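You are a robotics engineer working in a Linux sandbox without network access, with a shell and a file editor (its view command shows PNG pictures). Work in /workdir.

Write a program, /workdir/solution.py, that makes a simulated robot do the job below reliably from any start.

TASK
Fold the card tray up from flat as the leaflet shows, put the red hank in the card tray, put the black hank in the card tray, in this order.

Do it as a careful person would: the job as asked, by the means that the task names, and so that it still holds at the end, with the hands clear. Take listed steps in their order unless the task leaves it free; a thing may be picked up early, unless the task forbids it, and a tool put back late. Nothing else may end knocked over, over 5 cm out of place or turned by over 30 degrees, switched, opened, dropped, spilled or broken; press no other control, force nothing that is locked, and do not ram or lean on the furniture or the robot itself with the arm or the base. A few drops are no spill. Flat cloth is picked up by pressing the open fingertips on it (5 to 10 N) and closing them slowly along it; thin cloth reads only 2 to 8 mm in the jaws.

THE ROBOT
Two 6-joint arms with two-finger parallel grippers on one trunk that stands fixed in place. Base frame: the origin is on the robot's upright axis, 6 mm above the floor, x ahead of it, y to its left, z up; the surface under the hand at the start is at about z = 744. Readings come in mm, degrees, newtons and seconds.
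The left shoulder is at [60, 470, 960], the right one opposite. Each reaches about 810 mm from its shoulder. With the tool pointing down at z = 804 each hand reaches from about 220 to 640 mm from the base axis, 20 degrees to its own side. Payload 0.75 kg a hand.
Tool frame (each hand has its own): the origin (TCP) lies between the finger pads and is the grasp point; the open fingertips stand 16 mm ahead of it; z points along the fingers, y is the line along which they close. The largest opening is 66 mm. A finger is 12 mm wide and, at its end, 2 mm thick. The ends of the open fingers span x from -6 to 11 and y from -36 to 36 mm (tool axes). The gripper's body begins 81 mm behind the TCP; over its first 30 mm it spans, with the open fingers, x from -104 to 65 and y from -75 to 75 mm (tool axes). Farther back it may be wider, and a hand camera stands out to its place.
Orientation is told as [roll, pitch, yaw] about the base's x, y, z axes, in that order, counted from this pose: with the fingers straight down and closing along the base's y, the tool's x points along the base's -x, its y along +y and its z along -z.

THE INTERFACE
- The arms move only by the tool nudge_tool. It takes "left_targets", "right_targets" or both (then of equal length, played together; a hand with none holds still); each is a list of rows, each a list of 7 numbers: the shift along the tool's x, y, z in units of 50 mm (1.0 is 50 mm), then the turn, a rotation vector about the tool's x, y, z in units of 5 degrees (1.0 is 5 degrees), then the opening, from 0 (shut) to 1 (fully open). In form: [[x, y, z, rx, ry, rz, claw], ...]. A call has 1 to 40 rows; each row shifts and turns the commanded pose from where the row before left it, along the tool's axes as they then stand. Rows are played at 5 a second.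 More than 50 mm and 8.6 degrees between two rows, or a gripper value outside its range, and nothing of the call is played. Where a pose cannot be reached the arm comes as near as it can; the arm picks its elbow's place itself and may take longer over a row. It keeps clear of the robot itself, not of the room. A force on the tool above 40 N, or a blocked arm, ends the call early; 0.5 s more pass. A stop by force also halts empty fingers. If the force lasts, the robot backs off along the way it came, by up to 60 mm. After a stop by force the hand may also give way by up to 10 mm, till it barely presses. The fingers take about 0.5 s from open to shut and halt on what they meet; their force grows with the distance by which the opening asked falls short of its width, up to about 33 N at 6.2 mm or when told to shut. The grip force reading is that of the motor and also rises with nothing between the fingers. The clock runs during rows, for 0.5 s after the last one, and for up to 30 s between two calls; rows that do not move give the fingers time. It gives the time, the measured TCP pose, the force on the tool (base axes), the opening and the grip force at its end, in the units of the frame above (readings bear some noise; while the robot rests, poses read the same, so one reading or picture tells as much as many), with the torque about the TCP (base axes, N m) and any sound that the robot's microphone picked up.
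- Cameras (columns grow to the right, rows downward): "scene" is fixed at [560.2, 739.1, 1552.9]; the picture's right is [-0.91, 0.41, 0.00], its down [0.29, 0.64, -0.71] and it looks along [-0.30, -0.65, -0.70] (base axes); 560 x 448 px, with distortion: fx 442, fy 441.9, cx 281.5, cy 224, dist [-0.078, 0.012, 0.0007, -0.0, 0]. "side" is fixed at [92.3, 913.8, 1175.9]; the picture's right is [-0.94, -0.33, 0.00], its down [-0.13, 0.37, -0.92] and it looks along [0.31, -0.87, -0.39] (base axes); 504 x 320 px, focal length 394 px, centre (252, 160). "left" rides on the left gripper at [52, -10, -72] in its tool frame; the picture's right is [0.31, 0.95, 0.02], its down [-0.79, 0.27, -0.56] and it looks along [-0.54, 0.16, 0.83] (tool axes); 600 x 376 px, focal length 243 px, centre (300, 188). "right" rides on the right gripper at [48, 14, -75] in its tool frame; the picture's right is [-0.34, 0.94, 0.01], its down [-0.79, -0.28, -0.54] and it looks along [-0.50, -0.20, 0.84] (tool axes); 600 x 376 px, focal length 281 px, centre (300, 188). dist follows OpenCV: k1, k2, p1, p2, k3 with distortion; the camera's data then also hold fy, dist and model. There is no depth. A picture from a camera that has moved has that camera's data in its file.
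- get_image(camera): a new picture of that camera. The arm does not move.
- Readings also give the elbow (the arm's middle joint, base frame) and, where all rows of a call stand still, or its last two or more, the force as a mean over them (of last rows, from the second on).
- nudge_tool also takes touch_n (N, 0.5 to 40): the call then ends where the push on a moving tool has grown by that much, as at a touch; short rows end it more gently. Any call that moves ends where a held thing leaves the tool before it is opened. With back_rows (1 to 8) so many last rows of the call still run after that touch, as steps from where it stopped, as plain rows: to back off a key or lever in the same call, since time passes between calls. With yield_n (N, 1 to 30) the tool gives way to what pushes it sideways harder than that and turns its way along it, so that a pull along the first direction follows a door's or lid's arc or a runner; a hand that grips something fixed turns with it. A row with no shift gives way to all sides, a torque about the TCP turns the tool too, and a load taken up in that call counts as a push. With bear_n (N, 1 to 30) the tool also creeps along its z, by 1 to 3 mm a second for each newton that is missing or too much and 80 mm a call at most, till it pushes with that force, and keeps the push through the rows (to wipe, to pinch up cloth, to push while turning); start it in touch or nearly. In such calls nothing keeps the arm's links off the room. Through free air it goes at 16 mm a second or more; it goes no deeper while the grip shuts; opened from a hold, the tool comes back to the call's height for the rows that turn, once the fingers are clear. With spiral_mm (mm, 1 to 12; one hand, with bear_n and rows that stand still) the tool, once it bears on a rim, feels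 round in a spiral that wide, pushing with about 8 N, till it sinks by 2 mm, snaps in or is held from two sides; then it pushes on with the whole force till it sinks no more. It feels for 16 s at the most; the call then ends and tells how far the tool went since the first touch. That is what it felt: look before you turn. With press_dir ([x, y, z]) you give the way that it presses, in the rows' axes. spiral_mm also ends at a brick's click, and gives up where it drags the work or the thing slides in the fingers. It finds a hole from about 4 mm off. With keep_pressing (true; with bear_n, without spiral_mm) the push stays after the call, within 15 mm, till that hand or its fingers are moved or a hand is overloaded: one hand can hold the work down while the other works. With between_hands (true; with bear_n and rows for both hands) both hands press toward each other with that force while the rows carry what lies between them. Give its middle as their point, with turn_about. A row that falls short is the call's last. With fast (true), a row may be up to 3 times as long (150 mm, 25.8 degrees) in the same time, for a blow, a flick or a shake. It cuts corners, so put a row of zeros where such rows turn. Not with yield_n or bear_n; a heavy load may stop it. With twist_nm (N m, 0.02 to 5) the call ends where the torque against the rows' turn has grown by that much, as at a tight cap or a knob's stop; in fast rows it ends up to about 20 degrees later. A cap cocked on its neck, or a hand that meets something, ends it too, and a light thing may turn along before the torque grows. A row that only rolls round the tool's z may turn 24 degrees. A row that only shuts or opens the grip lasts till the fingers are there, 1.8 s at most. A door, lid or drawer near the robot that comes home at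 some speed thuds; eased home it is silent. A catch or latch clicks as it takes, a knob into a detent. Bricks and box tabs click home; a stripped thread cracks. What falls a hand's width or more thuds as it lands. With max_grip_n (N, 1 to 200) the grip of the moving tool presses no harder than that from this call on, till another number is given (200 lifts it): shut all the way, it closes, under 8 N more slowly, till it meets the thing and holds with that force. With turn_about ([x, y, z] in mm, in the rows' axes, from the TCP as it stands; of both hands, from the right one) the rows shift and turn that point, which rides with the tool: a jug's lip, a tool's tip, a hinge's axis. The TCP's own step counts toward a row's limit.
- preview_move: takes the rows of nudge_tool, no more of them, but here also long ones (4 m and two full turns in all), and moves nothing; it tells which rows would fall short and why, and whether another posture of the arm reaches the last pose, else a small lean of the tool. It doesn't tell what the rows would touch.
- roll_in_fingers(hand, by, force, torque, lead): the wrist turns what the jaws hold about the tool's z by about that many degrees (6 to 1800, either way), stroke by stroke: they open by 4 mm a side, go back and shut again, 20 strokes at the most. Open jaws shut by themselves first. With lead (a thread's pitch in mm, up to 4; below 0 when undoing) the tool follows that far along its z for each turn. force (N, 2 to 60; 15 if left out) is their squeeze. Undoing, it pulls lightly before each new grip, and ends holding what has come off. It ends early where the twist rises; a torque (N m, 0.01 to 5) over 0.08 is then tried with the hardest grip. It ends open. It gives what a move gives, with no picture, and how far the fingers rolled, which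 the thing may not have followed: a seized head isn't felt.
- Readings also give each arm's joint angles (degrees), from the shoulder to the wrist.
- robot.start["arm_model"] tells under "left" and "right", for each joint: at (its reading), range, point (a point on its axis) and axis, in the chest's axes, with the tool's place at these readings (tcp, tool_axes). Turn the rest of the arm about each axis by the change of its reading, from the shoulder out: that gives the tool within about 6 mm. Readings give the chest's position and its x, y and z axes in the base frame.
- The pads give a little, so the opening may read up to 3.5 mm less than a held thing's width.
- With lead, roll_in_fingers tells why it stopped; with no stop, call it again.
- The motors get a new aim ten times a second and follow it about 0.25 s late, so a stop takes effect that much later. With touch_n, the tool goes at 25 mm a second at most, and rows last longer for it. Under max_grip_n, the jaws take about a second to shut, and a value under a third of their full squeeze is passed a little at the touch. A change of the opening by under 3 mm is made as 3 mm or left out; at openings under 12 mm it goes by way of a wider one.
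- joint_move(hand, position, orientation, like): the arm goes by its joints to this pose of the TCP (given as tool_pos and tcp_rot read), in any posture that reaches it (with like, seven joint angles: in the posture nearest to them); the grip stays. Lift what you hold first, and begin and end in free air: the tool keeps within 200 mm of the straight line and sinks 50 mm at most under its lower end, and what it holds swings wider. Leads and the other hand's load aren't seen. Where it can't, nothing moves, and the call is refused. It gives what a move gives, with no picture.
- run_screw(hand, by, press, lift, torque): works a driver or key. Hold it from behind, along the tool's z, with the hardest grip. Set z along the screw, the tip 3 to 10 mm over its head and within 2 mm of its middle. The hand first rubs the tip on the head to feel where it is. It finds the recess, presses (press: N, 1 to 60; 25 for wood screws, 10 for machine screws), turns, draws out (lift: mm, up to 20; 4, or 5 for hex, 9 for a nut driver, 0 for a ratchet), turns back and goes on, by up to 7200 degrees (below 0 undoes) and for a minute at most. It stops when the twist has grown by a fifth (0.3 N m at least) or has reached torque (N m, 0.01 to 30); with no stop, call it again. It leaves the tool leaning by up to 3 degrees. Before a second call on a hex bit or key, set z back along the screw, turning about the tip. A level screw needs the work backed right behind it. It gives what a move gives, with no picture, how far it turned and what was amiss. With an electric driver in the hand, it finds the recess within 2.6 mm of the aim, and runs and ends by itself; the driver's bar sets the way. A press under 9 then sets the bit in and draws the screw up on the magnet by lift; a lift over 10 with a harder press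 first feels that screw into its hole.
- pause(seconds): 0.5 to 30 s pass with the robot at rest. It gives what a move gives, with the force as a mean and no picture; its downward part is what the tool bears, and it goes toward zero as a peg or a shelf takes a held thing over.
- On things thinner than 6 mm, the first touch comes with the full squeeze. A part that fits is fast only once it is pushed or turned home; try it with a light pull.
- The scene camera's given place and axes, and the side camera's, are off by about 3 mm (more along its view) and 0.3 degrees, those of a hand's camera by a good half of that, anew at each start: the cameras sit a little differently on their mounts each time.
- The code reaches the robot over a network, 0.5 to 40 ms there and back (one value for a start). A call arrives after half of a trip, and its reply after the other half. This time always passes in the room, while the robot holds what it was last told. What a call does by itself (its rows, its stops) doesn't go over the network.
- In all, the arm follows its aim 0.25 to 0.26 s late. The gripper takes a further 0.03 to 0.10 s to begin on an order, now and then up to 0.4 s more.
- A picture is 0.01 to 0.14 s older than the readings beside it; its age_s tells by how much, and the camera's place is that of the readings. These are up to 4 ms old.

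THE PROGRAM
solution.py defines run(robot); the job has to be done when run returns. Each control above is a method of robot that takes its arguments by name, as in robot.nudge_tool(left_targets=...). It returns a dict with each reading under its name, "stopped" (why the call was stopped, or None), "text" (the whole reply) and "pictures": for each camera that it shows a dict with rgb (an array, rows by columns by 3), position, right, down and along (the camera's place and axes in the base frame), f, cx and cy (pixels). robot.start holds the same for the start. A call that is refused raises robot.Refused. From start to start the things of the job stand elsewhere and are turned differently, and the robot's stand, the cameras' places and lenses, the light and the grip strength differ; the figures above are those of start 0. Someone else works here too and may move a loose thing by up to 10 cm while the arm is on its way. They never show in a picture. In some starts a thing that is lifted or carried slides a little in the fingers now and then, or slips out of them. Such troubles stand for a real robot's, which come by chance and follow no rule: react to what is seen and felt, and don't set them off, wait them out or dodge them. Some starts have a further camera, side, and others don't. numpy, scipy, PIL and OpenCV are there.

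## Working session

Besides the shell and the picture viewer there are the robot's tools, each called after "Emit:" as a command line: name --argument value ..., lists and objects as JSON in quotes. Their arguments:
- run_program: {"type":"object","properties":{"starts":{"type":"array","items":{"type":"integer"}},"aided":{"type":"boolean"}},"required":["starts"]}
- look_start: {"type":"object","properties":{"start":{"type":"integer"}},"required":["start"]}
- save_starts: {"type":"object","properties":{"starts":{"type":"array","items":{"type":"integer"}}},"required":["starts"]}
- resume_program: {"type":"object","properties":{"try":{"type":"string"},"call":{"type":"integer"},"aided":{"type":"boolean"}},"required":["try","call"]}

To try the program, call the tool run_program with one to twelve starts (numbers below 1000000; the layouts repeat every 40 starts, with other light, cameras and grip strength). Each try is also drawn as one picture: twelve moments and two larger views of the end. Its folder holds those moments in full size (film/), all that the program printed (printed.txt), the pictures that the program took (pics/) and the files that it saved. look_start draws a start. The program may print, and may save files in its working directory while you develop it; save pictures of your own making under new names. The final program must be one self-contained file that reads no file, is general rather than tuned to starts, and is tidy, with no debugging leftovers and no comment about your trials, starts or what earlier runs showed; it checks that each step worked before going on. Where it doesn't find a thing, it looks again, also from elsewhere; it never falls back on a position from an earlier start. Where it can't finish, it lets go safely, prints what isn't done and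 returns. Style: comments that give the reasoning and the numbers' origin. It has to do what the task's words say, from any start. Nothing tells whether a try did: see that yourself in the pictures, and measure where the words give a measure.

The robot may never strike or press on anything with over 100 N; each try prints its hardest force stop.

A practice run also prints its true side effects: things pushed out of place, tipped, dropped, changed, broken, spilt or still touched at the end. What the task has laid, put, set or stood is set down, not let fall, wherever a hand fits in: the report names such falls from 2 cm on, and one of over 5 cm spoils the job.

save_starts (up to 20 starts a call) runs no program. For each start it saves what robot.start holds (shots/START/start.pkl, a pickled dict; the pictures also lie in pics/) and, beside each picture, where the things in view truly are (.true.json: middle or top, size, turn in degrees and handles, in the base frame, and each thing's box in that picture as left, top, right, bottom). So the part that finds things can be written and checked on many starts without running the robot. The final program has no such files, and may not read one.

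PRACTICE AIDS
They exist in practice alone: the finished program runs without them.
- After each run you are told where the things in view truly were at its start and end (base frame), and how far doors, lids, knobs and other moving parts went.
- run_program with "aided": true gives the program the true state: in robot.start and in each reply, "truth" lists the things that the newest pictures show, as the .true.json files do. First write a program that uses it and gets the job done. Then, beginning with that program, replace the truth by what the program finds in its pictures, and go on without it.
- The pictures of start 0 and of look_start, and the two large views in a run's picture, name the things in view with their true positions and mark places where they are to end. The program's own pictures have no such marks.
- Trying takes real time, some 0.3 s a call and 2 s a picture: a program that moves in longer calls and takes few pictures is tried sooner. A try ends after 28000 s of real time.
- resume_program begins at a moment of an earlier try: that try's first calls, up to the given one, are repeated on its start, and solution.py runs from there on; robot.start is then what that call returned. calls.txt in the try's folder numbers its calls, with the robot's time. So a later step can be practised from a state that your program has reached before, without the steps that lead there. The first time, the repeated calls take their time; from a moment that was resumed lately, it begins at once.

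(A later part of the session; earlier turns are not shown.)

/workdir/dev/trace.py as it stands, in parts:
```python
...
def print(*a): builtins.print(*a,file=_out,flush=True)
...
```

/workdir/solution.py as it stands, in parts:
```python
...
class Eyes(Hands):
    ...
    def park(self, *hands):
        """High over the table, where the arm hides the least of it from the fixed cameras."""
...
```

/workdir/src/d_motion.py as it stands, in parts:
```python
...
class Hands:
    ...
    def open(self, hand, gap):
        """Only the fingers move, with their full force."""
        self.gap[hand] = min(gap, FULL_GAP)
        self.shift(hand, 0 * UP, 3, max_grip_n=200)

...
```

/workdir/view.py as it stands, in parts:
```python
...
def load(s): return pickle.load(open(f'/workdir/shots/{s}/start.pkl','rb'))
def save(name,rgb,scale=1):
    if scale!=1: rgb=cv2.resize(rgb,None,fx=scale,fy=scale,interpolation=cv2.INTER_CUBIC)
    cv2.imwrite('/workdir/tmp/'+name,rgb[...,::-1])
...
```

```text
truly, at the start (base frame, mm): card tray middle [354.0, -110.0, 749.0], turned -82.0 degrees; red hank middle [493.0, 261.0, 760.0], turned -161.0 degrees; card tray inside top [359.0, -109.0, 750.0], turned -82.0 degrees; black hank middle [389.0, -458.0, 760.0], turned -116.0 degrees; card tray left outer wall middle [336.0, 16.0, 749.0], turned to 0.0 degrees (shut 90.0, open 0.0); card tray left wall top middle [331.0, 46.0, 749.0], turned to 0.0 degrees (shut 90.0, open 0.0); card tray left inner wall middle [327.0, 77.0, 749.0], turned to 0.0 degrees (shut 90.0, open 0.0); card tray left back ear middle [437.0, 34.0, 749.0], turned to 0.0 degrees (shut 90.0, open 0.0); card tray right inner wall middle [382.0, -296.0, 749.0], turned to 0.0 degrees (shut 90.0, open 0.0); card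 tray right wall top middle [378.0, -266.0, 749.0], turned to 0.0 degrees (shut 90.0, open 0.0); card tray right outer wall middle [373.0, -235.0, 749.0], turned to 0.0 degrees (shut 90.0, open 0.0); card tray left front ear middle [233.0, 4.0, 749.0], turned to 0.0 degrees (shut 90.0, open 0.0); card tray right front ear middle [271.0, -254.0, 749.0], turned to 0.0 degrees (shut 90.0, open 0.0); card tray right back ear middle [476.0, -223.0, 749.0], turned to 0.0 degrees (shut 90.0, open 0.0); card tray back wall middle [458.0, -94.0, 749.0], turned to 0.0 degrees (shut 90.0, open 0.0); card tray front wall middle [251.0, -125.0, 749.0], turned to 0.0 degrees (shut 90.0, open 0.0)
truly, at the end (base frame, mm): card tray middle [340.0, -65.0, 749.0], turned -87.0 degrees; red hank middle [376.0, -56.0, 763.0], turned 96.0 degrees; card tray inside top [345.0, -65.0, 750.0], turned -87.0 degrees; black hank middle [305.0, -69.0, 763.0], turned 95.0 degrees; card tray right wall top middle [345.0, -161.0, 804.0], turned to 83.0 degrees (shut 90.0, open 0.0); card tray right outer wall middle [346.0, -164.0, 777.0], turned to 89.5 degrees (shut 90.0, open 0.0); card tray right inner wall middle [345.0, -157.0, 778.0], turned to 96.2 degrees (shut 90.0, open 0.0); card tray front wall middle [263.0, -69.0, 776.0], turned to 89.3 degrees (shut 90.0, open 0.0)
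truly, parts that move: card tray left outer wall turns from 90 (shut) to 0 (open) degrees: 0 at the start, 0 to 90.5 on the way, 89.5 at the end; card tray left wall top turns from 90 (shut) to 0 (open) degrees: 0 at the start, 0 to 99.8 on the way, 83.6 at the end; card tray left inner wall turns from 90 (shut) to 0 (open) degrees: 0 at the start, 0 to 109.2 on the way, 95.6 at the end; card tray left back ear turns from 90 (shut) to 0 (open) degrees: 0 at the start, -22.8 to 138.6 on the way, 89.6 at the end; card tray right inner wall turns from 90 (shut) to 0 (open) degrees: 0 at the start, 0 to 110.3 on the way, 96.2 at the end; card tray right wall top turns from 90 (shut) to 0 (open) degrees: 0 at the start, 0 to 98 on the way, 83 at the end; card tray right outer wall turns from 90 (shut) to 0 (open) degrees: 0 at the start, 0 to 90.6 on the way, 89.5 at the end; card tray left front ear turns from 90 (shut) to 0 (open) degrees: 0 at the start, -27.9 to 141 on the way, 89.6 at the end

start 262: the program ran to its end; ended at 883 s after 568 calls; force stops 0; side effects: none; picture: runs/075_start262/film.png
truly, at the start (base frame, mm): card tray middle [353.0, -31.0, 750.0], turned -103.0 degrees; red hank middle [360.0, 302.0, 761.0], turned -65.0 degrees; card tray inside top [357.0, -32.0, 752.0], turned -103.0 degrees; black hank middle [367.0, -379.0, 761.0], turned 113.0 degrees; card tray left inner wall middle [399.0, 172.0, 750.0], turned to 0.0 degrees (shut 90.0, open 0.0); card tray left wall top middle [392.0, 139.0, 750.0], turned to 0.0 degrees (shut 90.0, open 0.0); card tray left outer wall middle [384.0, 105.0, 750.0], turned to 0.0 degrees (shut 90.0, open 0.0); card tray right back ear middle [423.0, -188.0, 750.0],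 turned to 0.0 degrees (shut 90.0, open 0.0); card tray left front ear middle [283.0, 126.0, 750.0], turned to 0.0 degrees (shut 90.0, open 0.0); card tray right outer wall middle [323.0, -167.0, 750.0], turned to 0.0 degrees (shut 90.0, open 0.0); card tray right wall top middle [315.0, -201.0, 750.0], turned to 0.0 degrees (shut 90.0, open 0.0); card tray left back ear middle [484.0, 80.0, 750.0], turned to 0.0 degrees (shut 90.0, open 0.0); card tray right inner wall middle [307.0, -235.0, 750.0], turned to 0.0 degrees (shut 90.0, open 0.0); leaflet middle [632.0, -124.0, 881.0], turned -96.0 degrees; card tray back wall middle [455.0, -54.0, 750.0], turned to -0.0 degrees (shut 90.0, open 0.0); card tray front wall middle [252.0, -8.0, 750.0], turned to 0.0 degrees (shut 90.0, open 0.0)
truly, at the end (base frame, mm): card tray middle [378.0, -24.0, 750.0], turned -100.0 degrees; red hank middle [419.0, -24.0, 764.0], turned 85.0 degrees; card tray inside top [382.0, -24.0, 752.0], turned -100.0 degrees; black hank middle [345.0, -28.0, 764.0], turned -98.0 degrees; card tray right wall top middle [360.0, -127.0, 813.0], turned to 83.9 degrees (shut 90.0, open 0.0); card tray right outer wall middle [359.0, -130.0, 782.0], turned to 89.6 degrees (shut 90.0, open 0.0); card tray right inner wall middle [360.0, -123.0, 783.0], turned to 95.5 degrees (shut 90.0, open 0.0); leaflet middle [632.0, -124.0, 881.0], turned -96.0 degrees; card tray left wall top middle [397.0, 80.0, 813.0], turned to 84.2 degrees (shut 90.0, open 0.0); card tray left outer wall middle [397.0, 83.0, 782.0], turned to 89.6 degrees (shut 90.0, open 0.0); card tray left inner wall middle [396.0, 76.0, 783.0], turned to 95.1 degrees (shut 90.0, open 0.0)
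truly, parts that move: card tray left inner wall turns from 90 (shut) to 0 (open) degrees: 0 at the start, 0 to 110.1 on the way, 95.1 at the end; card tray left wall top turns from 90 (shut) to 0 (open) degrees: 0 at the start, 0 to 98.3 on the way, 84.2 at the end; card tray left outer wall turns from 90 (shut) to 0 (open) degrees: 0 at the start, 0 to 90.4 on the way, 89.6 at the end; card tray right back ear turns from 90 (shut) to 0 (open) degrees: 0 at the start, -25 to 139.2 on the way, 89.6 at the end; card tray left front ear turns from 90 (shut) to 0 (open) degrees: 0 at the start, -27.7 to 141.5 on the way, 89.6 at the end; card tray right outer wall turns from 90 (shut) to 0 (open) degrees: 0 at the start, 0 to 90.4 on the way, 89.6 at the end; card tray right wall top turns from 90 (shut) to 0 (open) degrees: 0 at the start, 0 to 98.6 on the way, 83.9 at the end; card tray left back ear turns from 90 (shut) to 0 (open) degrees: 0 at the start, -25 to 139.4 on the way, 89.6 at the end

start 266: the program ran to its end; ended at 944 s after 605 calls; force stops 1, the hardest at 40 N; side effects: none; picture: runs/075_start266/film.png
truly, at the start (base frame, mm): card tray middle [422.0, -76.0, 754.0], turned -63.0 degrees; red hank middle [533.0, 211.0, 764.0], turned 83.0 degrees; card tray inside top [425.0, -74.0, 756.0], turned -63.0 degrees; black hank middle [362.0, -522.0, 764.0], turned -158.0 degrees; card tray left outer wall middle [361.0, 43.0, 754.0], turned to 0.0 degrees (shut 90.0, open 0.0); card tray left wall top middle [347.0, 71.0, 754.0], turned to 0.0 degrees (shut 90.0, open 0.0); card tray left inner wall middle [333.0, 98.0, 754.0], turned to 0.0 degrees (shut 90.0, open 0.0); card tray left front ear middle [272.0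, 0.0, 754.0], turned to 0.0 degrees (shut 90.0, open 0.0); card tray left back ear middle [450.0, 90.0, 754.0], turned to 0.0 degrees (shut 90.0, open 0.0); card tray right front ear middle [394.0, -242.0, 754.0], turned to 0.0 degrees (shut 90.0, open 0.0); card tray front wall middle [332.0, -122.0, 754.0], turned to 0.0 degrees (shut 90.0, open 0.0); card tray back wall middle [512.0, -30.0, 754.0], turned to 0.0 degrees (shut 90.0, open 0.0); card tray right outer wall middle [482.0, -195.0, 754.0], turned to 0.0 degrees (shut 90.0, open 0.0); card tray right wall top middle [496.0, -223.0, 754.0], turned to 0.0 degrees (shut 90.0, open 0.0); card tray right inner wall middle [510.0, -250.0, 754.0], turned to 0.0 degrees (shut 90.0, open 0.0); card tray right back ear middle [572.0, -152.0, 754.0], turned to 0.0 degrees (shut 90.0, open 0.0)
truly, at the end (base frame, mm): card tray middle [375.0, -44.0, 754.0], turned -84.0 degrees; red hank middle [412.0, -42.0, 767.0], turned -80.0 degrees; card tray inside top [379.0, -44.0, 756.0], turned -84.0 degrees; black hank middle [340.0, -47.0, 767.0], turned 98.0 degrees; card tray right wall top middle [387.0, -147.0, 810.0], turned to 83.5 degrees (shut 90.0, open 0.0); card tray right outer wall middle [387.0, -150.0, 782.0], turned to 89.5 degrees (shut 90.0, open 0.0); card tray right inner wall middle [386.0, -143.0, 783.0], turned to 95.7 degrees (shut 90.0, open 0.0); card tray left wall top middle [364.0, 58.0, 810.0], turned to 83.1 degrees (shut 90.0, open 0.0)
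truly, parts that move: card tray left outer wall turns from 90 (shut) to 0 (open) degrees: 0 at the start, 0 to 90.5 on the way, 89.5 at the end; card tray left wall top turns from 90 (shut) to 0 (open) degrees: 0 at the start, 0 to 99.6 on the way, 83.1 at the end; card tray left inner wall turns from 90 (shut) to 0 (open) degrees: 0 at the start, 0 to 109.4 on the way, 96.1 at the end; card tray left front ear turns from 90 (shut) to 0 (open) degrees: 0 at the start, -27.3 to 140.5 on the way, 89.6 at the end; card tray left back ear turns from 90 (shut) to 0 (open) degrees: 0 at the start, -27.9 to 138.6 on the way, 89.6 at the end; card tray right front ear turns from 90 (shut) to 0 (open) degrees: 0 at the start, -27.3 to 142 on the way, 89.6 at the end; card tray front wall turns from 90 (shut) to 0 (open) degrees: 0 at the start, 0 to 146 on the way, 89.3 at the end; card tray back wall turns from 90 (shut) to 0 (open) degrees: 0 at the start, 0 to 146.8 on the way, 89.3 at the end
While trying to raise 1 long wall(s): stopped in row 5 (right hand): the force on the tool passed its limit at 40 N (the readings are from after the stop) (hand on the other arm); the commanded pose is now the measured one
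While trying to put the red hank in: the red hank is not between the fingers
```

```bash
cd /workdir && cp solution.py final075.py && cat runs/075_start247/calls.txt | cut -c1-260 | head -60; ls runs/075_start247 runs/075_start247/pics runs/075_start247/film
```

```text
1 5.7 s nudge_tool
2 6.4 s nudge_tool
3 9.4 s nudge_tool
4 10.1 s nudge_tool
5 13.8 s nudge_tool
6 18.6 s nudge_tool
7 19.3 s nudge_tool
8 22.2 s nudge_tool
9 22.9 s nudge_tool
10 26.7 s nudge_tool
11 31.5 s nudge_tool
12 32.2 s nudge_tool
13 35.2 s nudge_tool
14 35.9 s nudge_tool
15 39.6 s nudge_tool
16 44.1 s nudge_tool
17 44.8 s nudge_tool
18 47.8 s nudge_tool
19 48.5 s nudge_tool
20 52.3 s nudge_tool
21 57.1 s nudge_tool
22 57.9 s nudge_tool
23 60.8 s nudge_tool
24 61.5 s nudge_tool
25 65.2 s nudge_tool
26 69.9 s nudge_tool
27 70.6 s nudge_tool
28 73.5 s nudge_tool
29 74.2 s nudge_tool
30 78.0 s nudge_tool
31 78.7 s nudge_tool
32 80.4 s nudge_tool
33 81.1 s nudge_tool
34 82.8 s nudge_tool
35 87.8 s nudge_tool
runs/075_start247:
calls.txt
film
film.png
pics
printed.txt
solution.py

runs/075_start247/film:
00_0s.png
01_6s.png
02_19s.png
03_27s.png
04_32s.png
05_40s.png
06_52s.png
07_58s.png
08_65s.png
09_71s.png
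10_88s.png
11_88s.png

runs/075_start247/pics:
000_left.json
000_left.png
000_right.json
000_right.png
000_scene.json
000_scene.png
000_side.json
000_side.png
```

View /workdir/runs/075_start247/film.png

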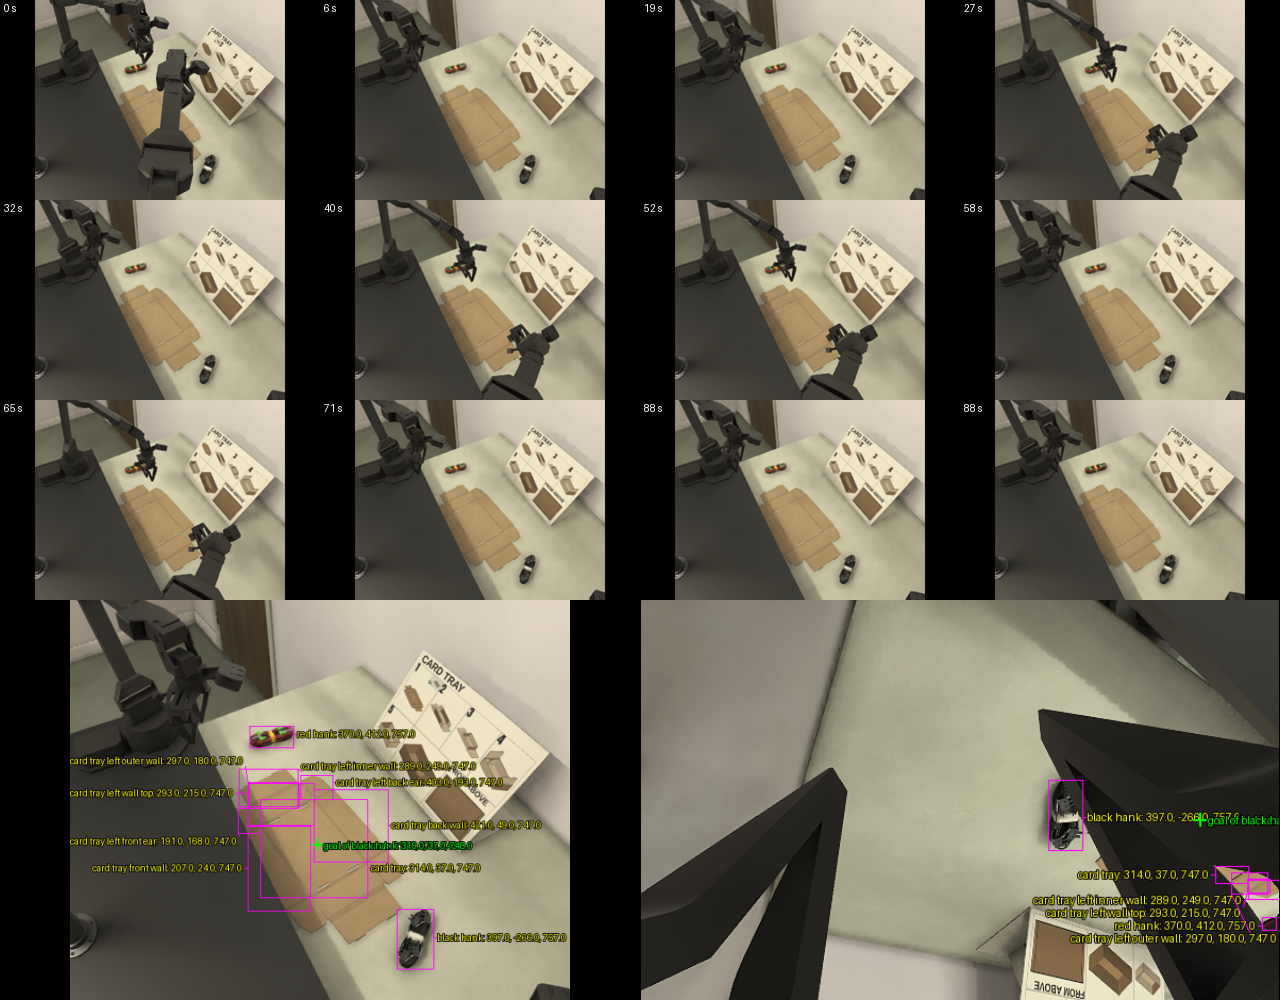

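```bash
cd /workdir && for f in runs/075_start247/pics/000_s*.json; do echo $f; cat $f | tr -d '\n ' | cut -c1-400; echo; done; python - <<'E'
import glob,json,re
seen={}
for f in glob.glob('runs/*/pics/000_side.json')+glob.glob('shots/*/pics/000_side.json'):
    m=re.search(r'start(\d+)|shots/(\d+)',f); n=int(m.group(1) or m.group(2))
    d=json.load(open(f)); seen[n]=d.get('position')
for n in sorted(seen): print(n,n%40,[round(v) for v in seen[n]],end=' | ')
print()
seen={}
for f in glob.glob('runs/*/pics/000_scene.json')+glob.glob('shots/*/pics/000_scene.json'):
    m=re.search(r'start(\d+)|shots/(\d+)',f); n=int(m.group(1) or m.group(2))
    d=json.load(open(f)); seen[n]=d.get('position')
for n in sorted(seen): print(n,[round(v) for v in seen[n]],end=' | ')
E
```

```text
runs/075_start247/pics/000_scene.json
{"position":[79.2,-443.1,1590.8],"right":[0.8934,-0.4493,0.0],"down":[-0.3467,-0.6893,-0.6361],"along":[0.2858,0.5683,-0.7716],"f":470.2,"cx":276.1,"cy":216.6,"fy":468.8,"dist":[-0.1118,0.0061,0.0002,0.0007,0],"model":"radial","age_s":0.078}

runs/075_start247/pics/000_side.json
{"position":[85.1,857.7,1169.6],"right":[-0.9361,-0.3519,0.0],"down":[-0.1453,0.3866,-0.9107],"along":[0.3204,-0.8525,-0.413],"f":439.4,"cx":252.0,"cy":160.0,"age_s":0.055}

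0 0 [92, 914, 1176] | 1 1 [-279, 531, 1202] | 2 2 [48, 1207, 1126] | 3 3 [192, 820, 1223] | 4 4 [96, 742, 1243] | 5 5 [95, 876, 1188] | 6 6 [95, 762, 1269] | 7 7 [382, 1587, 1470] | 8 8 [-254, -484, 1328] | 9 9 [-35, 1027, 1207] | 10 10 [415, 939, 1148] | 11 11 [-31, 1473, 1572] | 12 12 [-226, 1296, 1277] | 13 13 [-258, 1553, 1402] | 14 14 [-9, 1528, 1361] | 15 15 [217, -306, 1766] | 16 16 [-358, 478, 1272] | 17 17 [-213, 561, 1271] | 18 18 [103, 758, 1222] | 19 19 [782, 1046, 1288] | 20 20 [-396, -366, 1307] | 21 21 [349, 2111, 1440] | 22 22 [45, 823, 1102] | 23 23 [674, 783, 1140] | 24 24 [-897, 346, 1450] | 25 25 [16, 807, 1209] | 26 26 [7, 1042, 1142] | 27 27 [611, 830, 1270] | 28 28 [-334, -466, 1290] | 29 29 [-257, 509, 1096] | 30 30 [-36, 1006, 1404] | 31 31 [138, 883, 1248] | 32 32 [-361, 484, 1157] | 33 33 [-299, 1377, 1590] | 34 34 [616, 799, 1237] | 35 35 [-338, 418, 1298] | 36 36 [379, 936, 1161] | 37 37 [-126, 1509, 1486] | 38 38 [-130, 1506, 1396] | 39 39 [783, 1161, 1100] | 40 0 [253, 960, 1141] | 41 1 [-340, 450, 1196] | 43 3 [-287, 1926, 1574] | 47 7 [405, 914, 1087] | 64 24 [363, -322, 1963] | 69 29 [-334, 408, 1161] | 77 37 [312, 887, 1272] | 80 0 [-422, 1387, 1594] | 83 3 [202, 855, 1102] | 86 6 [684, 1129, 1331] | 89 9 [772, 1060, 1258] | 92 12 [25, 1052, 1137] | 95 15 [69, -13, 1778] | 98 18 [628, 1430, 1562] | 104 24 [-14, 800, 1066] | 108 28 [66, 816, 1218] | 113 33 [310, 859, 1207] | 117 37 [-1, 1622, 1236] | 123 3 [238, 869, 1065] | 124 4 [78, 734, 1248] | 126 6 [-46, 1109, 1252] | 128 8 [54, 750, 1290] | 132 12 [-124, 938, 1264] | 138 18 [110, 794, 1099] | 142 22 [283, 864, 1090] | 143 23 [103, 793, 1091] | 144 24 [-534, 397, 1241] | 147 27 [-57, 747, 1258] | 148 28 [280, 862, 1229] | 151 31 [-47, 767, 1300] | 158 38 [179, 844, 1191] | 159 39 [217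, 1577, 1349] | 169 9 [139, -233, 1791] | 170 10 [-104, 41, 2128] | 171 11 [622, 809, 1246] | 174 14 [73, 799, 1162] | 175 15 [18, 11, 1757] | 179 19 [-230, 497, 1283] | 185 25 [-89, 1093, 1398] | 186 26 [181, 736, 1202] | 195 35 [-426, 365, 1171] | 203 3 [69, 1587, 1204] | 207 7 [558, 1246, 1121] | 216 16 [-5, -256, 2119] | 220 20 [265, 1347, 1168] | 221 21 [291, 893, 1149] | 224 24 [94, -590, 2237] | 229 29 [-762, 922, 1538] | 230 30 [147, 780, 1107] | 232 32 [-273, 521, 1289] | 234 34 [635, 842, 1061] | 236 36 [245, 1260, 1280] | 237 37 [-245, 1432, 1547] | 240 0 [236, 1310, 1181] | 242 2 [-87, 1076, 1078] | 243 3 [313, 851, 1203] | 245 5 [417, 1262, 1270] | 247 7 [85, 858, 1170] | 248 8 [-260, -515, 1246] | 251 11 [226, 882, 1071] | 254 14 [142, 1493, 1554] | 257 17 [70, 12, 1764] | 259 19 [699, 706, 1225] | 262 22 [699, 780, 1064] | 266 26 [-226, 501, 1229] | 
0 [560, 739, 1553] | 1 [-285, 466, 1890] | 2 [258, 681, 1529] | 3 [800, 961, 1652] | 4 [768, 310, 1656] | 5 [662, -414, 1687] | 6 [-182, -576, 1971] | 7 [85, 736, 1414] | 8 [210, 746, 1727] | 9 [563, 1014, 1471] | 10 [-162, 316, 1634] | 11 [334, 736, 1458] | 12 [128, 859, 1600] | 13 [129, 799, 1450] | 14 [237, 946, 1733] | 15 [786, 818, 1776] | 16 [467, 759, 1455] | 17 [497, 679, 1430] | 18 [625, 545, 1524] | 19 [-244, 374, 1423] | 20 [264, 1158, 1642] | 21 [250, 794, 1376] | 22 [159, 521, 1635] | 23 [255, 557, 1585] | 24 [-270, 224, 1734] | 25 [92, -562, 1673] | 26 [-488, 867, 1716] | 27 [-264, 421, 1420] | 28 [236, 1029, 1655] | 29 [678, 314, 1612] | 30 [641, 679, 1340] | 31 [317, -493, 1668] | 32 [598, 482, 1638] | 33 [347, 783, 1383] | 34 [-318, 1216, 1814] | 35 [-248, 470, 1920] | 36 [-394, -495, 1831] | 37 [174, 725, 1486] | 38 [219, 662, 1517] | 39 [22, 1015, 1533] | 40 [-460, 1543, 2302] | 41 [-321, 558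, 1806] | 43 [165, 1051, 1564] | 47 [3, 963, 1676] | 64 [-376, 563, 1922] | 69 [610, 393, 1584] | 77 [889, -277, 1692] | 80 [191, 825, 1431] | 83 [839, 473, 1602] | 86 [156, 722, 1389] | 89 [-146, 739, 2068] | 92 [41, -395, 1791] | 95 [690, 517, 1592] | 98 [-55, -462, 1658] | 104 [-345, 152, 1469] | 108 [-205, -561, 1372] | 113 [-54, -447, 1684] | 117 [277, 1103, 1610] | 123 [194, 996, 1661] | 124 [738, 637, 1375] | 126 [241, 490, 1672] | 128 [898, 648, 1926] | 132 [64, 988, 1957] | 138 [137, -567, 1669] | 142 [-24, -447, 1668] | 143 [299, 945, 1688] | 144 [-224, 253, 1744] | 147 [712, 998, 1644] | 148 [-201, -426, 1507] | 151 [652, 890, 1878] | 158 [169, -581, 1545] | 159 [181, 717, 1405] | 169 [687, 400, 1646] | 170 [366, 830, 1412] | 171 [167, 1014, 1645] | 174 [367, 534, 1673] | 175 [660, 655, 1472] | 179 [-252, 294, 1966] | 185 [697, 902, 1750] | 186 [-882, 964, 2328] | 195 [720, 990, 1557] | 203 [294, 742, 1433] | 207 [185, 765, 1414] | 216 [803, -358, 1652] | 220 [197, 697, 1630] | 221 [-522, -536, 1607] | 224 [-337, 308, 1621] | 229 [-233, 215, 1524] | 230 [-6, 317, 1633] | 232 [425, 765, 1365] | 234 [196, 586, 1584] | 236 [315, 588, 1677] | 237 [96, 689, 1485] | 240 [181, 690, 1597] | 242 [62, 840, 1644] | 243 [404, 902, 1810] | 245 [163, 754, 1470] | 247 [79, -443, 1591] | 248 [192, 916, 1549] | 251 [675, 524, 1606] | 254 [403, 647, 1559] | 257 [589, 690, 1376] | 259 [-147, 140, 1654] | 262 [-20, -453, 1666] | 266 [-926, 1163, 2096] | 
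```

```bash
cd /workdir && python - <<'E'
from PIL import Image
ims=[Image.open(f'runs/075_start247/pics/000_{n}.png').convert('RGB') for n in ('scene','side','left','right')]
W=Image.new('RGB',(1240,860))
for i,im in enumerate(ims): W.paste(im,((i%2)*620,(i//2)*460))
W.save('v247.png')
E
```

```text
(no output)
```

View /workdir/v247.png

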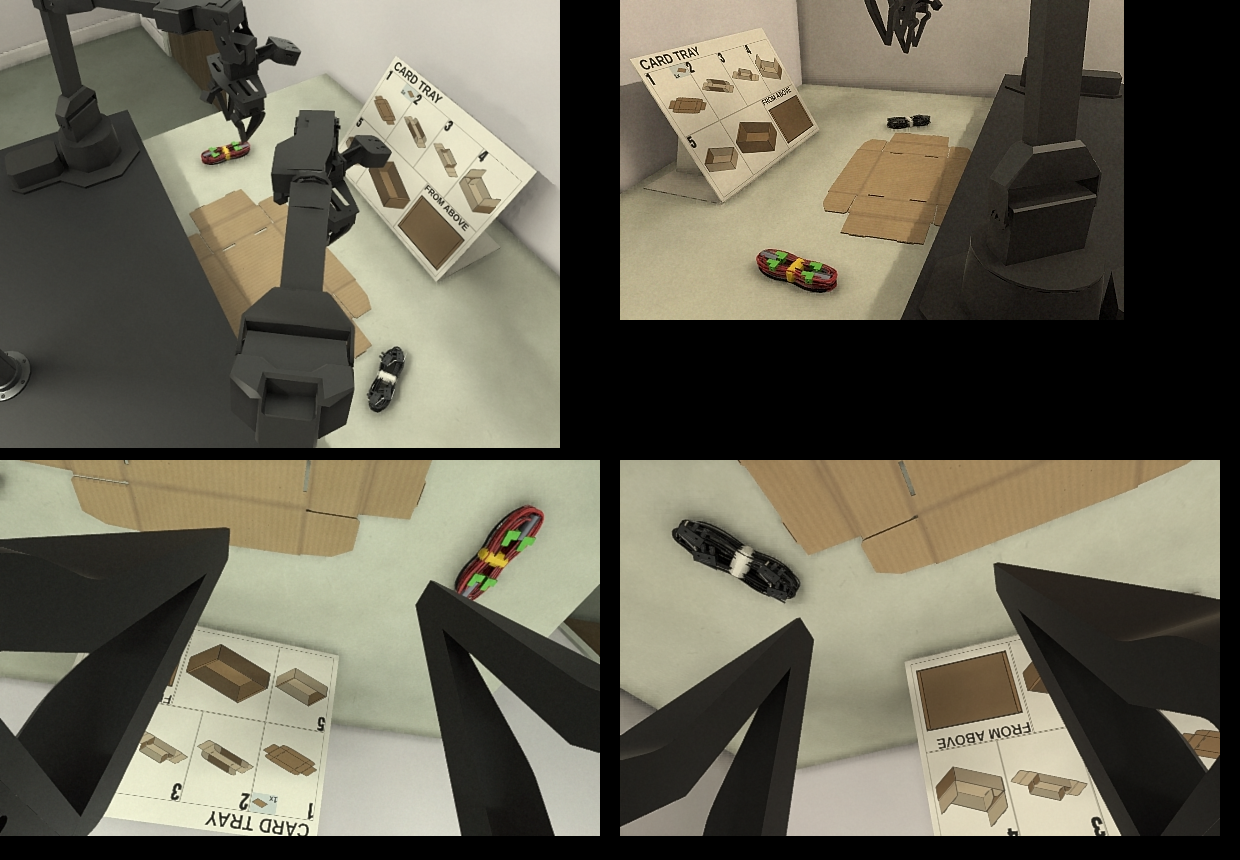

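```bash
cd /workdir && python - <<'E'
import json,numpy as np
def ray(f,u,v,z):
    d=json.load(open(f)); p=np.array(d['position']); r=np.array(d['along'])+np.array(d['right'])*(u-d['cx'])/d['f']+np.array(d['down'])*(v-d['cy'])/d['f']
    return np.round(p+r*(z-p[2])/r[2])
f='runs/075_start247/pics/000_side.json'
for u,v in ((182,83),(280,90),(370,97)): print('side',ray(f,u,v,745))
f='runs/075_start247/pics/000_right.json'
for u,v in ((0,228),(40,252),(135,318),(300,305)): print('right',ray(f,u,v,745))
import solution as S
class E(S.Eyes):
    def __init__(s,fixed): s.fixed=fixed; s.x=np.zeros(55); s.x[3]=747
    def travel(s,g,l): s.g={h:p[0] for h,p in g.items()}
import glob,re,collections
res={}
for f in glob.glob('runs/*/pics/000_scene.json')+glob.glob('shots/*/pics/000_scene.json'):
    m=re.search(r'start(\d+)|shots/(\d+)',f); n=int(m.group(1) or m.group(2))
    if n in res: continue
    fx={'scene':np.array(json.load(open(f))['position'])}
    try: fx['side']=np.array(json.load(open(f.replace('scene','side')))['position'])
    except Exception: pass
    e=E(fx); e.park(); res[n]=e.g
print(res[247])
for h in ('left','right'):
    c=collections.defaultdict(list)
    for n in sorted(res): c[tuple(res[n][h][:2])].append(n)
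    for k,v in c.items(): print(h,k,len(v),v)
E
grep -n "" runs/075_start266/calls.txt | sed -n 1,140p | cut -d: -f2 | tr '\n' ';' | cut -c1-3000
```

```text
side [ 914. -590.  745.]
side [ 535. -626.  745.]
side [ 220. -649.  745.]
right [ 504. -566.  745.]
right [ 567. -553.  745.]
right [ 801. -533.  745.]
right [ 869. -189.  745.]
{'left': array([ 150.,  230., 1030.]), 'right': array([ 270., -600., 1030.])}
left (np.float64(150.0), np.float64(230.0)) 63 [0, 2, 3, 5, 7, 8, 9, 11, 12, 13, 14, 18, 20, 21, 23, 25, 28, 30, 31, 33, 34, 36, 37, 38, 39, 40, 43, 47, 77, 80, 83, 86, 108, 113, 117, 123, 124, 126, 128, 132, 138, 143, 148, 158, 159, 170, 171, 174, 185, 203, 207, 220, 221, 234, 236, 237, 240, 242, 243, 245, 247, 248, 254]
left (np.float64(420.0), np.float64(430.0)) 11 [1, 4, 6, 26, 41, 64, 179, 186, 229, 230, 266]
left (np.float64(300.0), np.float64(430.0)) 25 [10, 15, 17, 19, 24, 27, 29, 32, 35, 69, 92, 95, 98, 104, 142, 144, 169, 175, 195, 216, 224, 251, 257, 259, 262]
left (np.float64(270.0), np.float64(600.0)) 6 [16, 22, 89, 147, 151, 232]
right (np.float64(300.0), np.float64(-430.0)) 90 [0, 1, 2, 3, 4, 5, 7, 9, 10, 11, 12, 13, 14, 15, 16, 17, 18, 19, 20, 21, 22, 23, 24, 26, 27, 28, 29, 30, 32, 33, 34, 35, 36, 37, 38, 39, 40, 41, 43, 47, 64, 69, 77, 80, 83, 86, 89, 92, 95, 104, 117, 123, 124, 126, 128, 132, 143, 144, 147, 148, 151, 159, 169, 170, 171, 174, 175, 179, 185, 186, 195, 203, 207, 216, 220, 229, 230, 232, 234, 236, 237, 240, 242, 243, 245, 251, 254, 257, 259, 266]
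right (np.float64(270.0), np.float64(-600.0)) 7 [6, 25, 98, 138, 158, 224, 247]
right (np.float64(420.0), np.float64(-430.0)) 7 [8, 108, 113, 142, 221, 248, 262]
right (np.float64(150.0), np.float64(-230.0)) 1 [31]
1 4.5 s nudge_tool;2 4.5 s get_image;3 4.5 s get_image;4 9.0 s nudge_tool;5 9.0 s get_image;6 11.8 s nudge_tool;7 11.8 s get_image;8 14.9 s nudge_tool;9 14.9 s get_image;10 17.7 s nudge_tool;11 17.7 s get_image;12 21.0 s nudge_tool;13 21.0 s get_image;14 24.2 s nudge_tool;15 24.2 s get_image;16 29.3 s nudge_tool;17 33.0 s nudge_tool;18 33.0 s get_image;19 35.8 s nudge_tool;20 35.8 s get_image;21 39.1 s nudge_tool;22 39.1 s get_image;23 41.4 s nudge_tool;24 41.4 s get_image;25 44.4 s nudge_tool;26 44.4 s get_image;27 47.2 s nudge_tool;28 47.2 s get_image;29 50.0 s nudge_tool;30 50.1 s get_image;31 50.3 s get_image;32 59.4 s nudge_tool;33 59.4 s get_image;34 59.5 s get_image;35 59.5 s get_image;36 59.5 s get_image;37 61.6 s nudge_tool;38 63.7 s nudge_tool;39 65.8 s nudge_tool;40 70.8 s nudge_tool;41 70.8 s get_image;42 70.8 s get_image;43 70.8 s get_image;44 70.9 s get_image;45 72.7 s nudge_tool;46 73.8 s nudge_tool;47 75.0 s nudge_tool;48 76.3 s nudge_tool;49 78.0 s nudge_tool;50 79.5 s nudge_tool;51 81.0 s nudge_tool;52 82.5 s nudge_tool;53 84.0 s nudge_tool;54 85.6 s nudge_tool;55 87.1 s nudge_tool;56 88.6 s nudge_tool;57 90.1 s nudge_tool;58 91.6 s nudge_tool;59 93.2 s nudge_tool;60 94.7 s nudge_tool;61 99.2 s pause;62 102.1 s nudge_tool;63 103.2 s nudge_tool;64 104.9 s nudge_tool;65 104.9 s get_image;66 105.0 s get_image;67 105.0 s get_image;68 105.0 s get_image;69 107.1 s nudge_tool;70 108.2 s nudge_tool;71 109.3 s nudge_tool;72 110.6 s nudge_tool;73 112.3 s nudge_tool;74 113.9 s nudge_tool;75 115.4 s nudge_tool;76 116.9 s nudge_tool;77 118.4 s nudge_tool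;78 119.9 s nudge_tool;79 121.5 s nudge_tool;80 123.0 s nudge_tool;81 124.5 s nudge_tool;82 126.0 s nudge_tool;83 127.5 s nudge_tool;84 129.0 s nudge_tool;85 133.6 s pause;86 136.5 s nudge_tool;87 137.8 s nudge_tool;88 139.5 s nudge_tool;89 139.5 s get_image;90 139.6 s get_image;91 139.6 s get_image;92 139.6 s get_image;93 145.7 s nudge_tool;94 147.3 s nudge_tool;95 149.4 s nudge_tool;96 149.4 s get_image;97 149.4 s get_image;98 149.4 s get_image;99 149.5 s get_image;100 151.3 s nudge_tool;101 153.5 s nudge_tool;102 155.6 s nudge_tool;103 161.3 s nudge_tool;104 161.3 s get_image;105 161.3 s get_image;106 161.4 s get_image;107 161.4 s get_image;108 163.3 s nudge_tool;109 164.6 s nudge_tool;110 166.6 s nudge_tool;111 168.0 s nudge_tool;112 169.4 s nudge_tool;113 170.5 s nudge_tool;114 171.6 s nudge_tool;115 172.7 s nudge_tool;116 173.4 s nudge_tool;117 174.1 s nudge_tool;118 175.7 s nudge_tool;119 184.2 s pause;120 186.3 s nudge_tool;121 192.2 s nudge_tool;122 192.2 s get_image;123 192.3 s get_image;124 192.3 s get_image;125 192.3 s get_image;126 196.0 s nudge_tool;127 199.1 s nudge_tool;128 204.8 s nudge_tool;129 204.8 s get_image;130 204.9 s get_image;131 204.9 s get_image;132 204.9 s get_image;133 208.4 s nudge_tool;134 211.8 s nudge_tool;135 214.2 s nudge_tool;136 219.5 s nudge_tool;137 219.5 s get_image;138 219.6 s get_image;139 219.6 s get_image;140 219.6 s get_image;
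```

View /workdir/runs/075_start266/film.png

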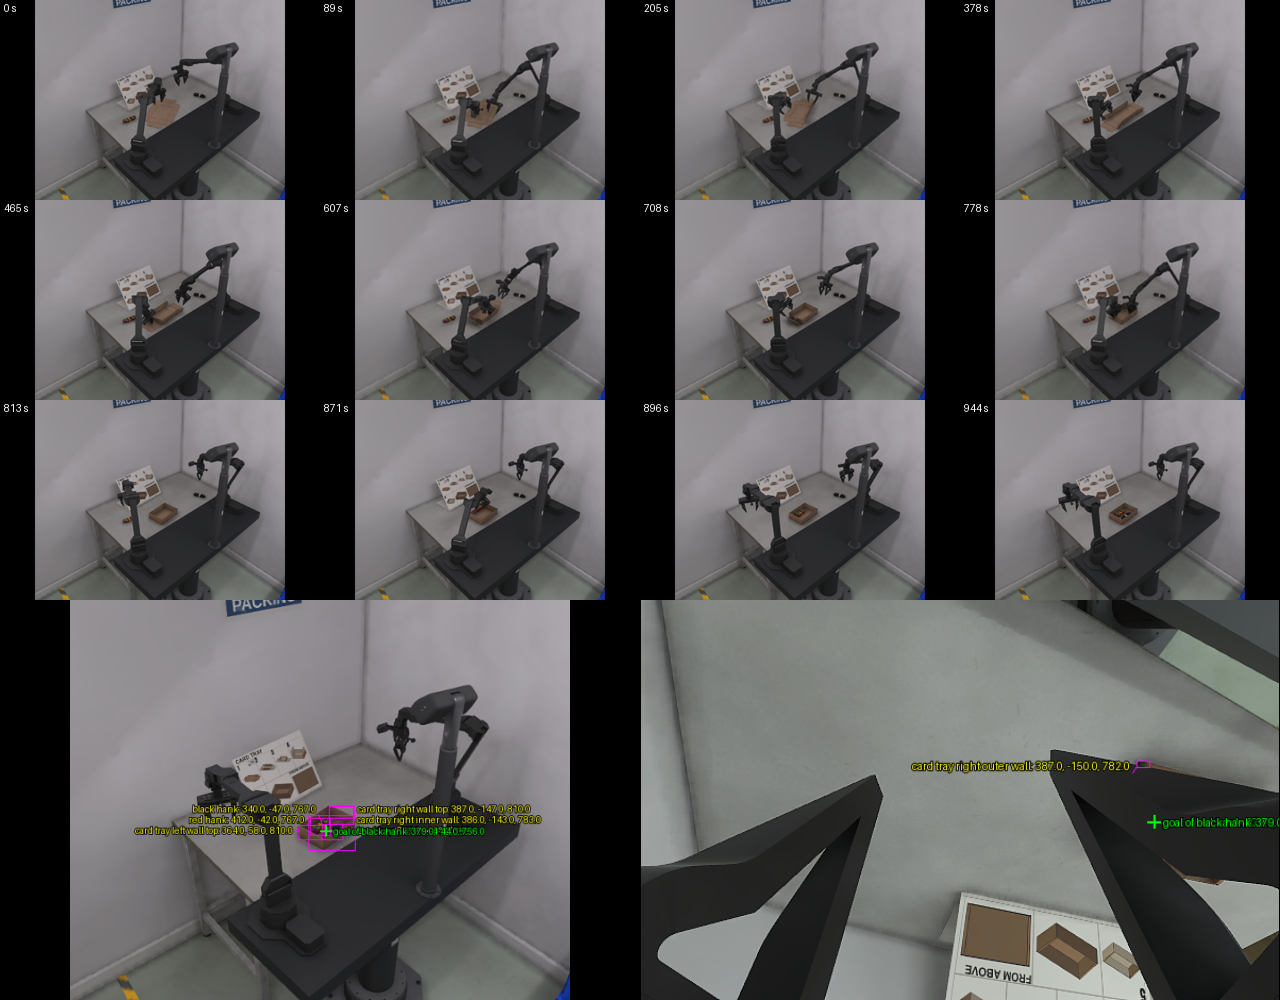

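```bash
cd /workdir && grep -l "not between the fingers" runs/*/printed.txt | tr '\n' ' '; echo; grep -l "other arm" runs/*/printed.txt | tr '\n' ' '; echo; sed -n 120,260p runs/075_start266/calls.txt | awk '{printf "%s:%s%s ", $1,$2,($4=="get_image"?"i":($4=="pause"?"p":""))}'; echo; cat dev/trace.py; cat mk.py; ls runs/075_start266/pics | grep png | sed -n 30,130p | tr '\n' ' '
```

```text
runs/075_start245/printed.txt runs/075_start248/printed.txt runs/075_start254/printed.txt runs/075_start266/printed.txt 
runs/075_start266/printed.txt 
120:186.3 121:192.2 122:192.2i 123:192.3i 124:192.3i 125:192.3i 126:196.0 127:199.1 128:204.8 129:204.8i 130:204.9i 131:204.9i 132:204.9i 133:208.4 134:211.8 135:214.2 136:219.5 137:219.5i 138:219.6i 139:219.6i 140:219.6i 141:221.5 142:224.2 143:224.2i 144:224.3i 145:224.3i 146:224.4i 147:226.2 148:228.4 149:230.5 150:235.2 151:235.2i 152:235.3i 153:235.3i 154:235.3i 155:237.2 156:238.1 157:239.4 158:240.7 159:242.5 160:244.0 161:245.5 162:247.0 163:248.5 164:250.1 165:251.7 166:253.2 167:254.7 168:259.5 169:261.4 170:264.2 171:267.5 172:267.5i 173:267.5i 174:267.6i 175:267.6i 176:269.2i 177:269.2i 178:276.1 179:276.1i 180:276.1i 181:276.1i 182:276.2i 183:278.2 184:280.4 185:282.5 186:287.2 187:287.2i 188:287.2i 189:287.2i 190:287.3i 191:289.3 192:290.4 193:291.5 194:292.8 195:294.5 196:296.1 197:297.6 198:299.1 199:300.6 200:302.1 201:303.7 202:305.2 203:306.7 204:308.2 205:312.7p 206:315.6 207:317.1 208:318.8 209:318.8i 210:318.8i 211:318.9i 212:318.9i 213:324.0 214:325.5 215:327.6 216:327.6i 217:327.6i 218:327.7i 219:327.7i 220:329.6 221:331.7 222:333.8 223:338.7 224:338.7i 225:338.7i 226:338.7i 227:338.8i 228:340.6 229:342.5 230:343.6 231:344.9 232:346.2 233:347.5 234:348.9 235:350.2 236:351.1 237:352.0 238:353.5 239:362.0p 240:364.2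 241:369.1 242:369.1i 243:369.1i 244:369.2i 245:369.2i 246:373.0 247:376.1 248:377.8 249:377.8i 250:377.9i 251:377.9i 252:377.9i 253:379.9 254:382.0 255:384.1 256:389.4 257:389.4i 258:389.4i 259:389.5i 260:389.5i 

# ======== dev harness (logs only)
import builtins,pickle,time,traceback
np.set_printoptions(precision=0,suppress=True,linewidth=200)
_out=open('out.txt','w'); _t0=time.time()
def print(*a): builtins.print(*a,file=_out,flush=True)
def I(v): return '['+' '.join(f'{a:.0f}' for a in np.ravel(v))+']'
SH={'front wall':('F',7),'back wall':('B',8),'left front ear':('lf',10),'left back ear':('lb',12),'right front ear':('rf',9),'right back ear':('rb',11),'left outer wall':('Lo',16),'left wall top':('Lt',17),'left inner wall':('Li',18),'right outer wall':('Ro',13),'right wall top':('Rt',14),'right inner wall':('Ri',15)}
class Spy:
    def __init__(s,robot):
        s.robot=robot; s.Refused=robot.Refused; s.start=robot.start; s.T={}; s.log=[]; s.n=N0; s.take(s.start); s.last={}
    def take(s,r):
        for t in r.pop('truth',[]): s.T[t['name']]=t
        if 'left_tool_pos' in r: s.r={k:v for k,v in r.items() if k not in('pictures','truth','text','arm_model')}
    def __getattr__(s,name):
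        def f(**kw):
            r=getattr(s.robot,name)(**kw); s.n+=1; s.take(r)
            if name=='get_image':
                p=dict(r['pictures'][kw['camera']]); p['png']=cv2.imencode('.png',p.pop('rgb'))[1]
                s.log.append(dict(cam=kw['camera'],pic=p,r=s.r,T=dict(s.T),n=s.n,x=s.w.x.copy()))
            else:
                ex=[l for l in r['text'].split('\n') if not l.startswith(('time','left_','right_','chest','left joints','right joints','truth','stops so far')) and 'as much as was asked' not in l]
                if ex: print('   >>',s.n,[e.replace('approached as far as the arm can','')[:150] for e in ex])
            return r
        return f
    def state(s,full=False):
        if 'card tray' not in s.T: return ''
        c=s.T['card tray']; now={v:round(s.T['card tray '+k]['now']) for k,(v,i) in SH.items() if 'card tray '+k in s.T}
        now['|']=f"{c['centre'][0]:.0f},{c['centre'][1]:.0f} y{(c['yaw']+180)%180-90:.0f}"+(f" t{c['tilt']}" if c['tilt'] else '')
        o=' '.join(f'{k}{v}' for k,v in now.items() if (v if full else v!=s.last.get(k,0))); s.last=now
        return o
class Traced(Packer):
    def note(s,tag,h): print(f' {s.robot.n} {h[0]} {tag}',I(to_tray(s.x,s.tip(h))),'f'+I(s.force(h)@rot_z(s.x[2])),f'g{s.opening(h):.1f}',s.robot.state())
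    def go(s,end,pose,rows,step,**k):
        try: Packer.go(s,end,pose,rows,step,**k)
        finally: g=pose(s.x,end,*rows[-1]); s.note(pose.__name__[:5]+I(rows[-1])+' e'+I((s.pose(HAND_AT[end])[0]-g[0])@rot_z(s.x[2])),HAND_AT[end])
    def shift(s,h,by,rows,**k):
        try: Packer.shift(s,h,by,rows,**k)
        finally: s.note('bear' if 'bear_n' in k else 'shift',h)
    def fitted(s,shots,x):
        r=Packer.fitted(s,shots,x); s.fits.append(round(r[1],2)); return r
    def look(s):
        s.fits=[]
        try: return Packer.look(s)
        finally: print(f'look {s.robot.n}',s.fits,I(s.x[:3]),' '.join(f'{v}{s.x[i]:.0f}' for v,i in SH.values() if abs(s.x[i])>.5),' TRUE',s.robot.state(True))
    def spot(s,c,shots):
        r=Packer.spot(s,c,shots); t=s.robot.T.get(c+' hank')
        print('spot',s.robot.n,c,r and (I(s.hanks[c][0]),round(s.hanks[c][1])%180),t and (I(t['centre']),t['yaw']%180,t['tilt'])); return r
    def make_room(s,needs,options):
        r=Packer.make_room(s,needs,options); print('room',needs.__name__,r,I(room(s.x,lambda x:needs(x,*r),s.x[None,PLACE],list(s.hanks.values())))); return r
def _wrap(name):
    def f(s,*a):
        if name in _TOP: SNAPS[s.robot.n]=pickle.dumps({k:v for k,v in s.__dict__.items() if k not in('robot','reply')})
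        print(f"== {name}{I(np.hstack(a)) if a and name not in('pack','pick') else a} call {s.robot.n} t={s.reply['time']:.0f} real={time.time()-_t0:.0f}")
        if name==STOP: raise KeyboardInterrupt
        getattr(Packer,name)(s,*a)
        if name=='survey': print('   ',s.x[:7].round(1).tolist(),s.x[43:].round(1).tolist(),s.robot.T.get('card tray'))
    setattr(Traced,name,f)
_TOP=('survey','raise_wall','turn_ear','raise_flap','close_end','pack'); SNAPS={}
for _n in _TOP+('draw','prise','sweep','pick','let_go'): _wrap(_n)
def run(robot):
    spy=Spy(robot); spy.start.setdefault('pictures',{})
    try:
        w=spy.w=Traced(spy)
        if SNAP: w.__dict__.update(pickle.loads(SNAP))
        experiment(w) if 'experiment' in globals() else w.work()
        print(f"END call {spy.n} t={w.reply['time']:.0f} real={time.time()-_t0:.0f}",spy.state(True))
    except KeyboardInterrupt: pass
    except Exception: print(traceback.format_exc())
    finally: pickle.dump(dict(log=spy.log),open('log.pkl','wb')); pickle.dump(SNAPS,open('snaps.pkl','wb'))
"""python mk.py [stop=STEP] [from=RUN:CALL] [x=dev/file.py] [final]"""
import sys,glob,pickle
o=dict(a.split('=') if '=' in a else (a,1) for a in sys.argv[1:])
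s=''.join(open(f).read() for f in sorted(glob.glob('/workdir/src/*.py')))
if 'final' not in o:
    snap,n=None,0
    if 'from' in o:
        r,n=o['from'].split(':'); n=int(n); snap=pickle.load(open(f'/workdir/runs/{r}/snaps.pkl','rb'))[n]
    s+=f"\nN0={n}; STOP={o.get('stop')!r}; SNAP={snap!r}\n"+open('/workdir/dev/trace.py').read()
    if 'x' in o: s+=open(o['x']).read()
compile(s,'s','exec'); open('/workdir/solution.py','w').write(s)
080_side.png 081_left.png 082_right.png 107_scene.png 108_side.png 109_left.png 110_right.png 115_scene.png 116_side.png 117_left.png 118_right.png 124_scene.png 125_side.png 126_left.png 127_right.png 144_scene.png 145_side.png 146_left.png 147_right.png 152_scene.png 153_side.png 154_left.png 155_right.png 161_scene.png 162_side.png 163_left.png 164_right.png 167_scene.png 168_side.png 169_left.png 170_right.png 175_scene.png 176_side.png 177_left.png 178_right.png 198_scene.png 199_side.png 200_left.png 201_right.png 202_scene.png 203_side.png 205_scene.png 206_side.png 207_left.png 208_right.png 213_scene.png 214_side.png 215_left.png 216_right.png 236_scene.png 237_side.png 238_left.png 239_right.png 243_scene.png 244_side.png 245_left.png 246_right.png 251_scene.png 252_side.png 253_left.png 254_right.png 270_scene.png 271_side.png 272_left.png 273_right.png 277_scene.png 278_side.png 279_left.png 280_right.png 285_scene.png 286_side.png 287_left.png 288_right.png 296_scene.png 297_side.png 298_left.png 299_right.png 301_scene.png 302_side.png 303_left.png 304_right.png 312_scene.png 313_side.png 314_left.png 315_right.png 319_scene.png 320_side.png 321_left.png 322_right.png 327_scene.png 328_side.png 329_left.png 330_right.png 337_scene.png 338_side.png 339_left.png 340_right.png 342_scene.png 343_side.png 344_left.png 345_right.png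 
```

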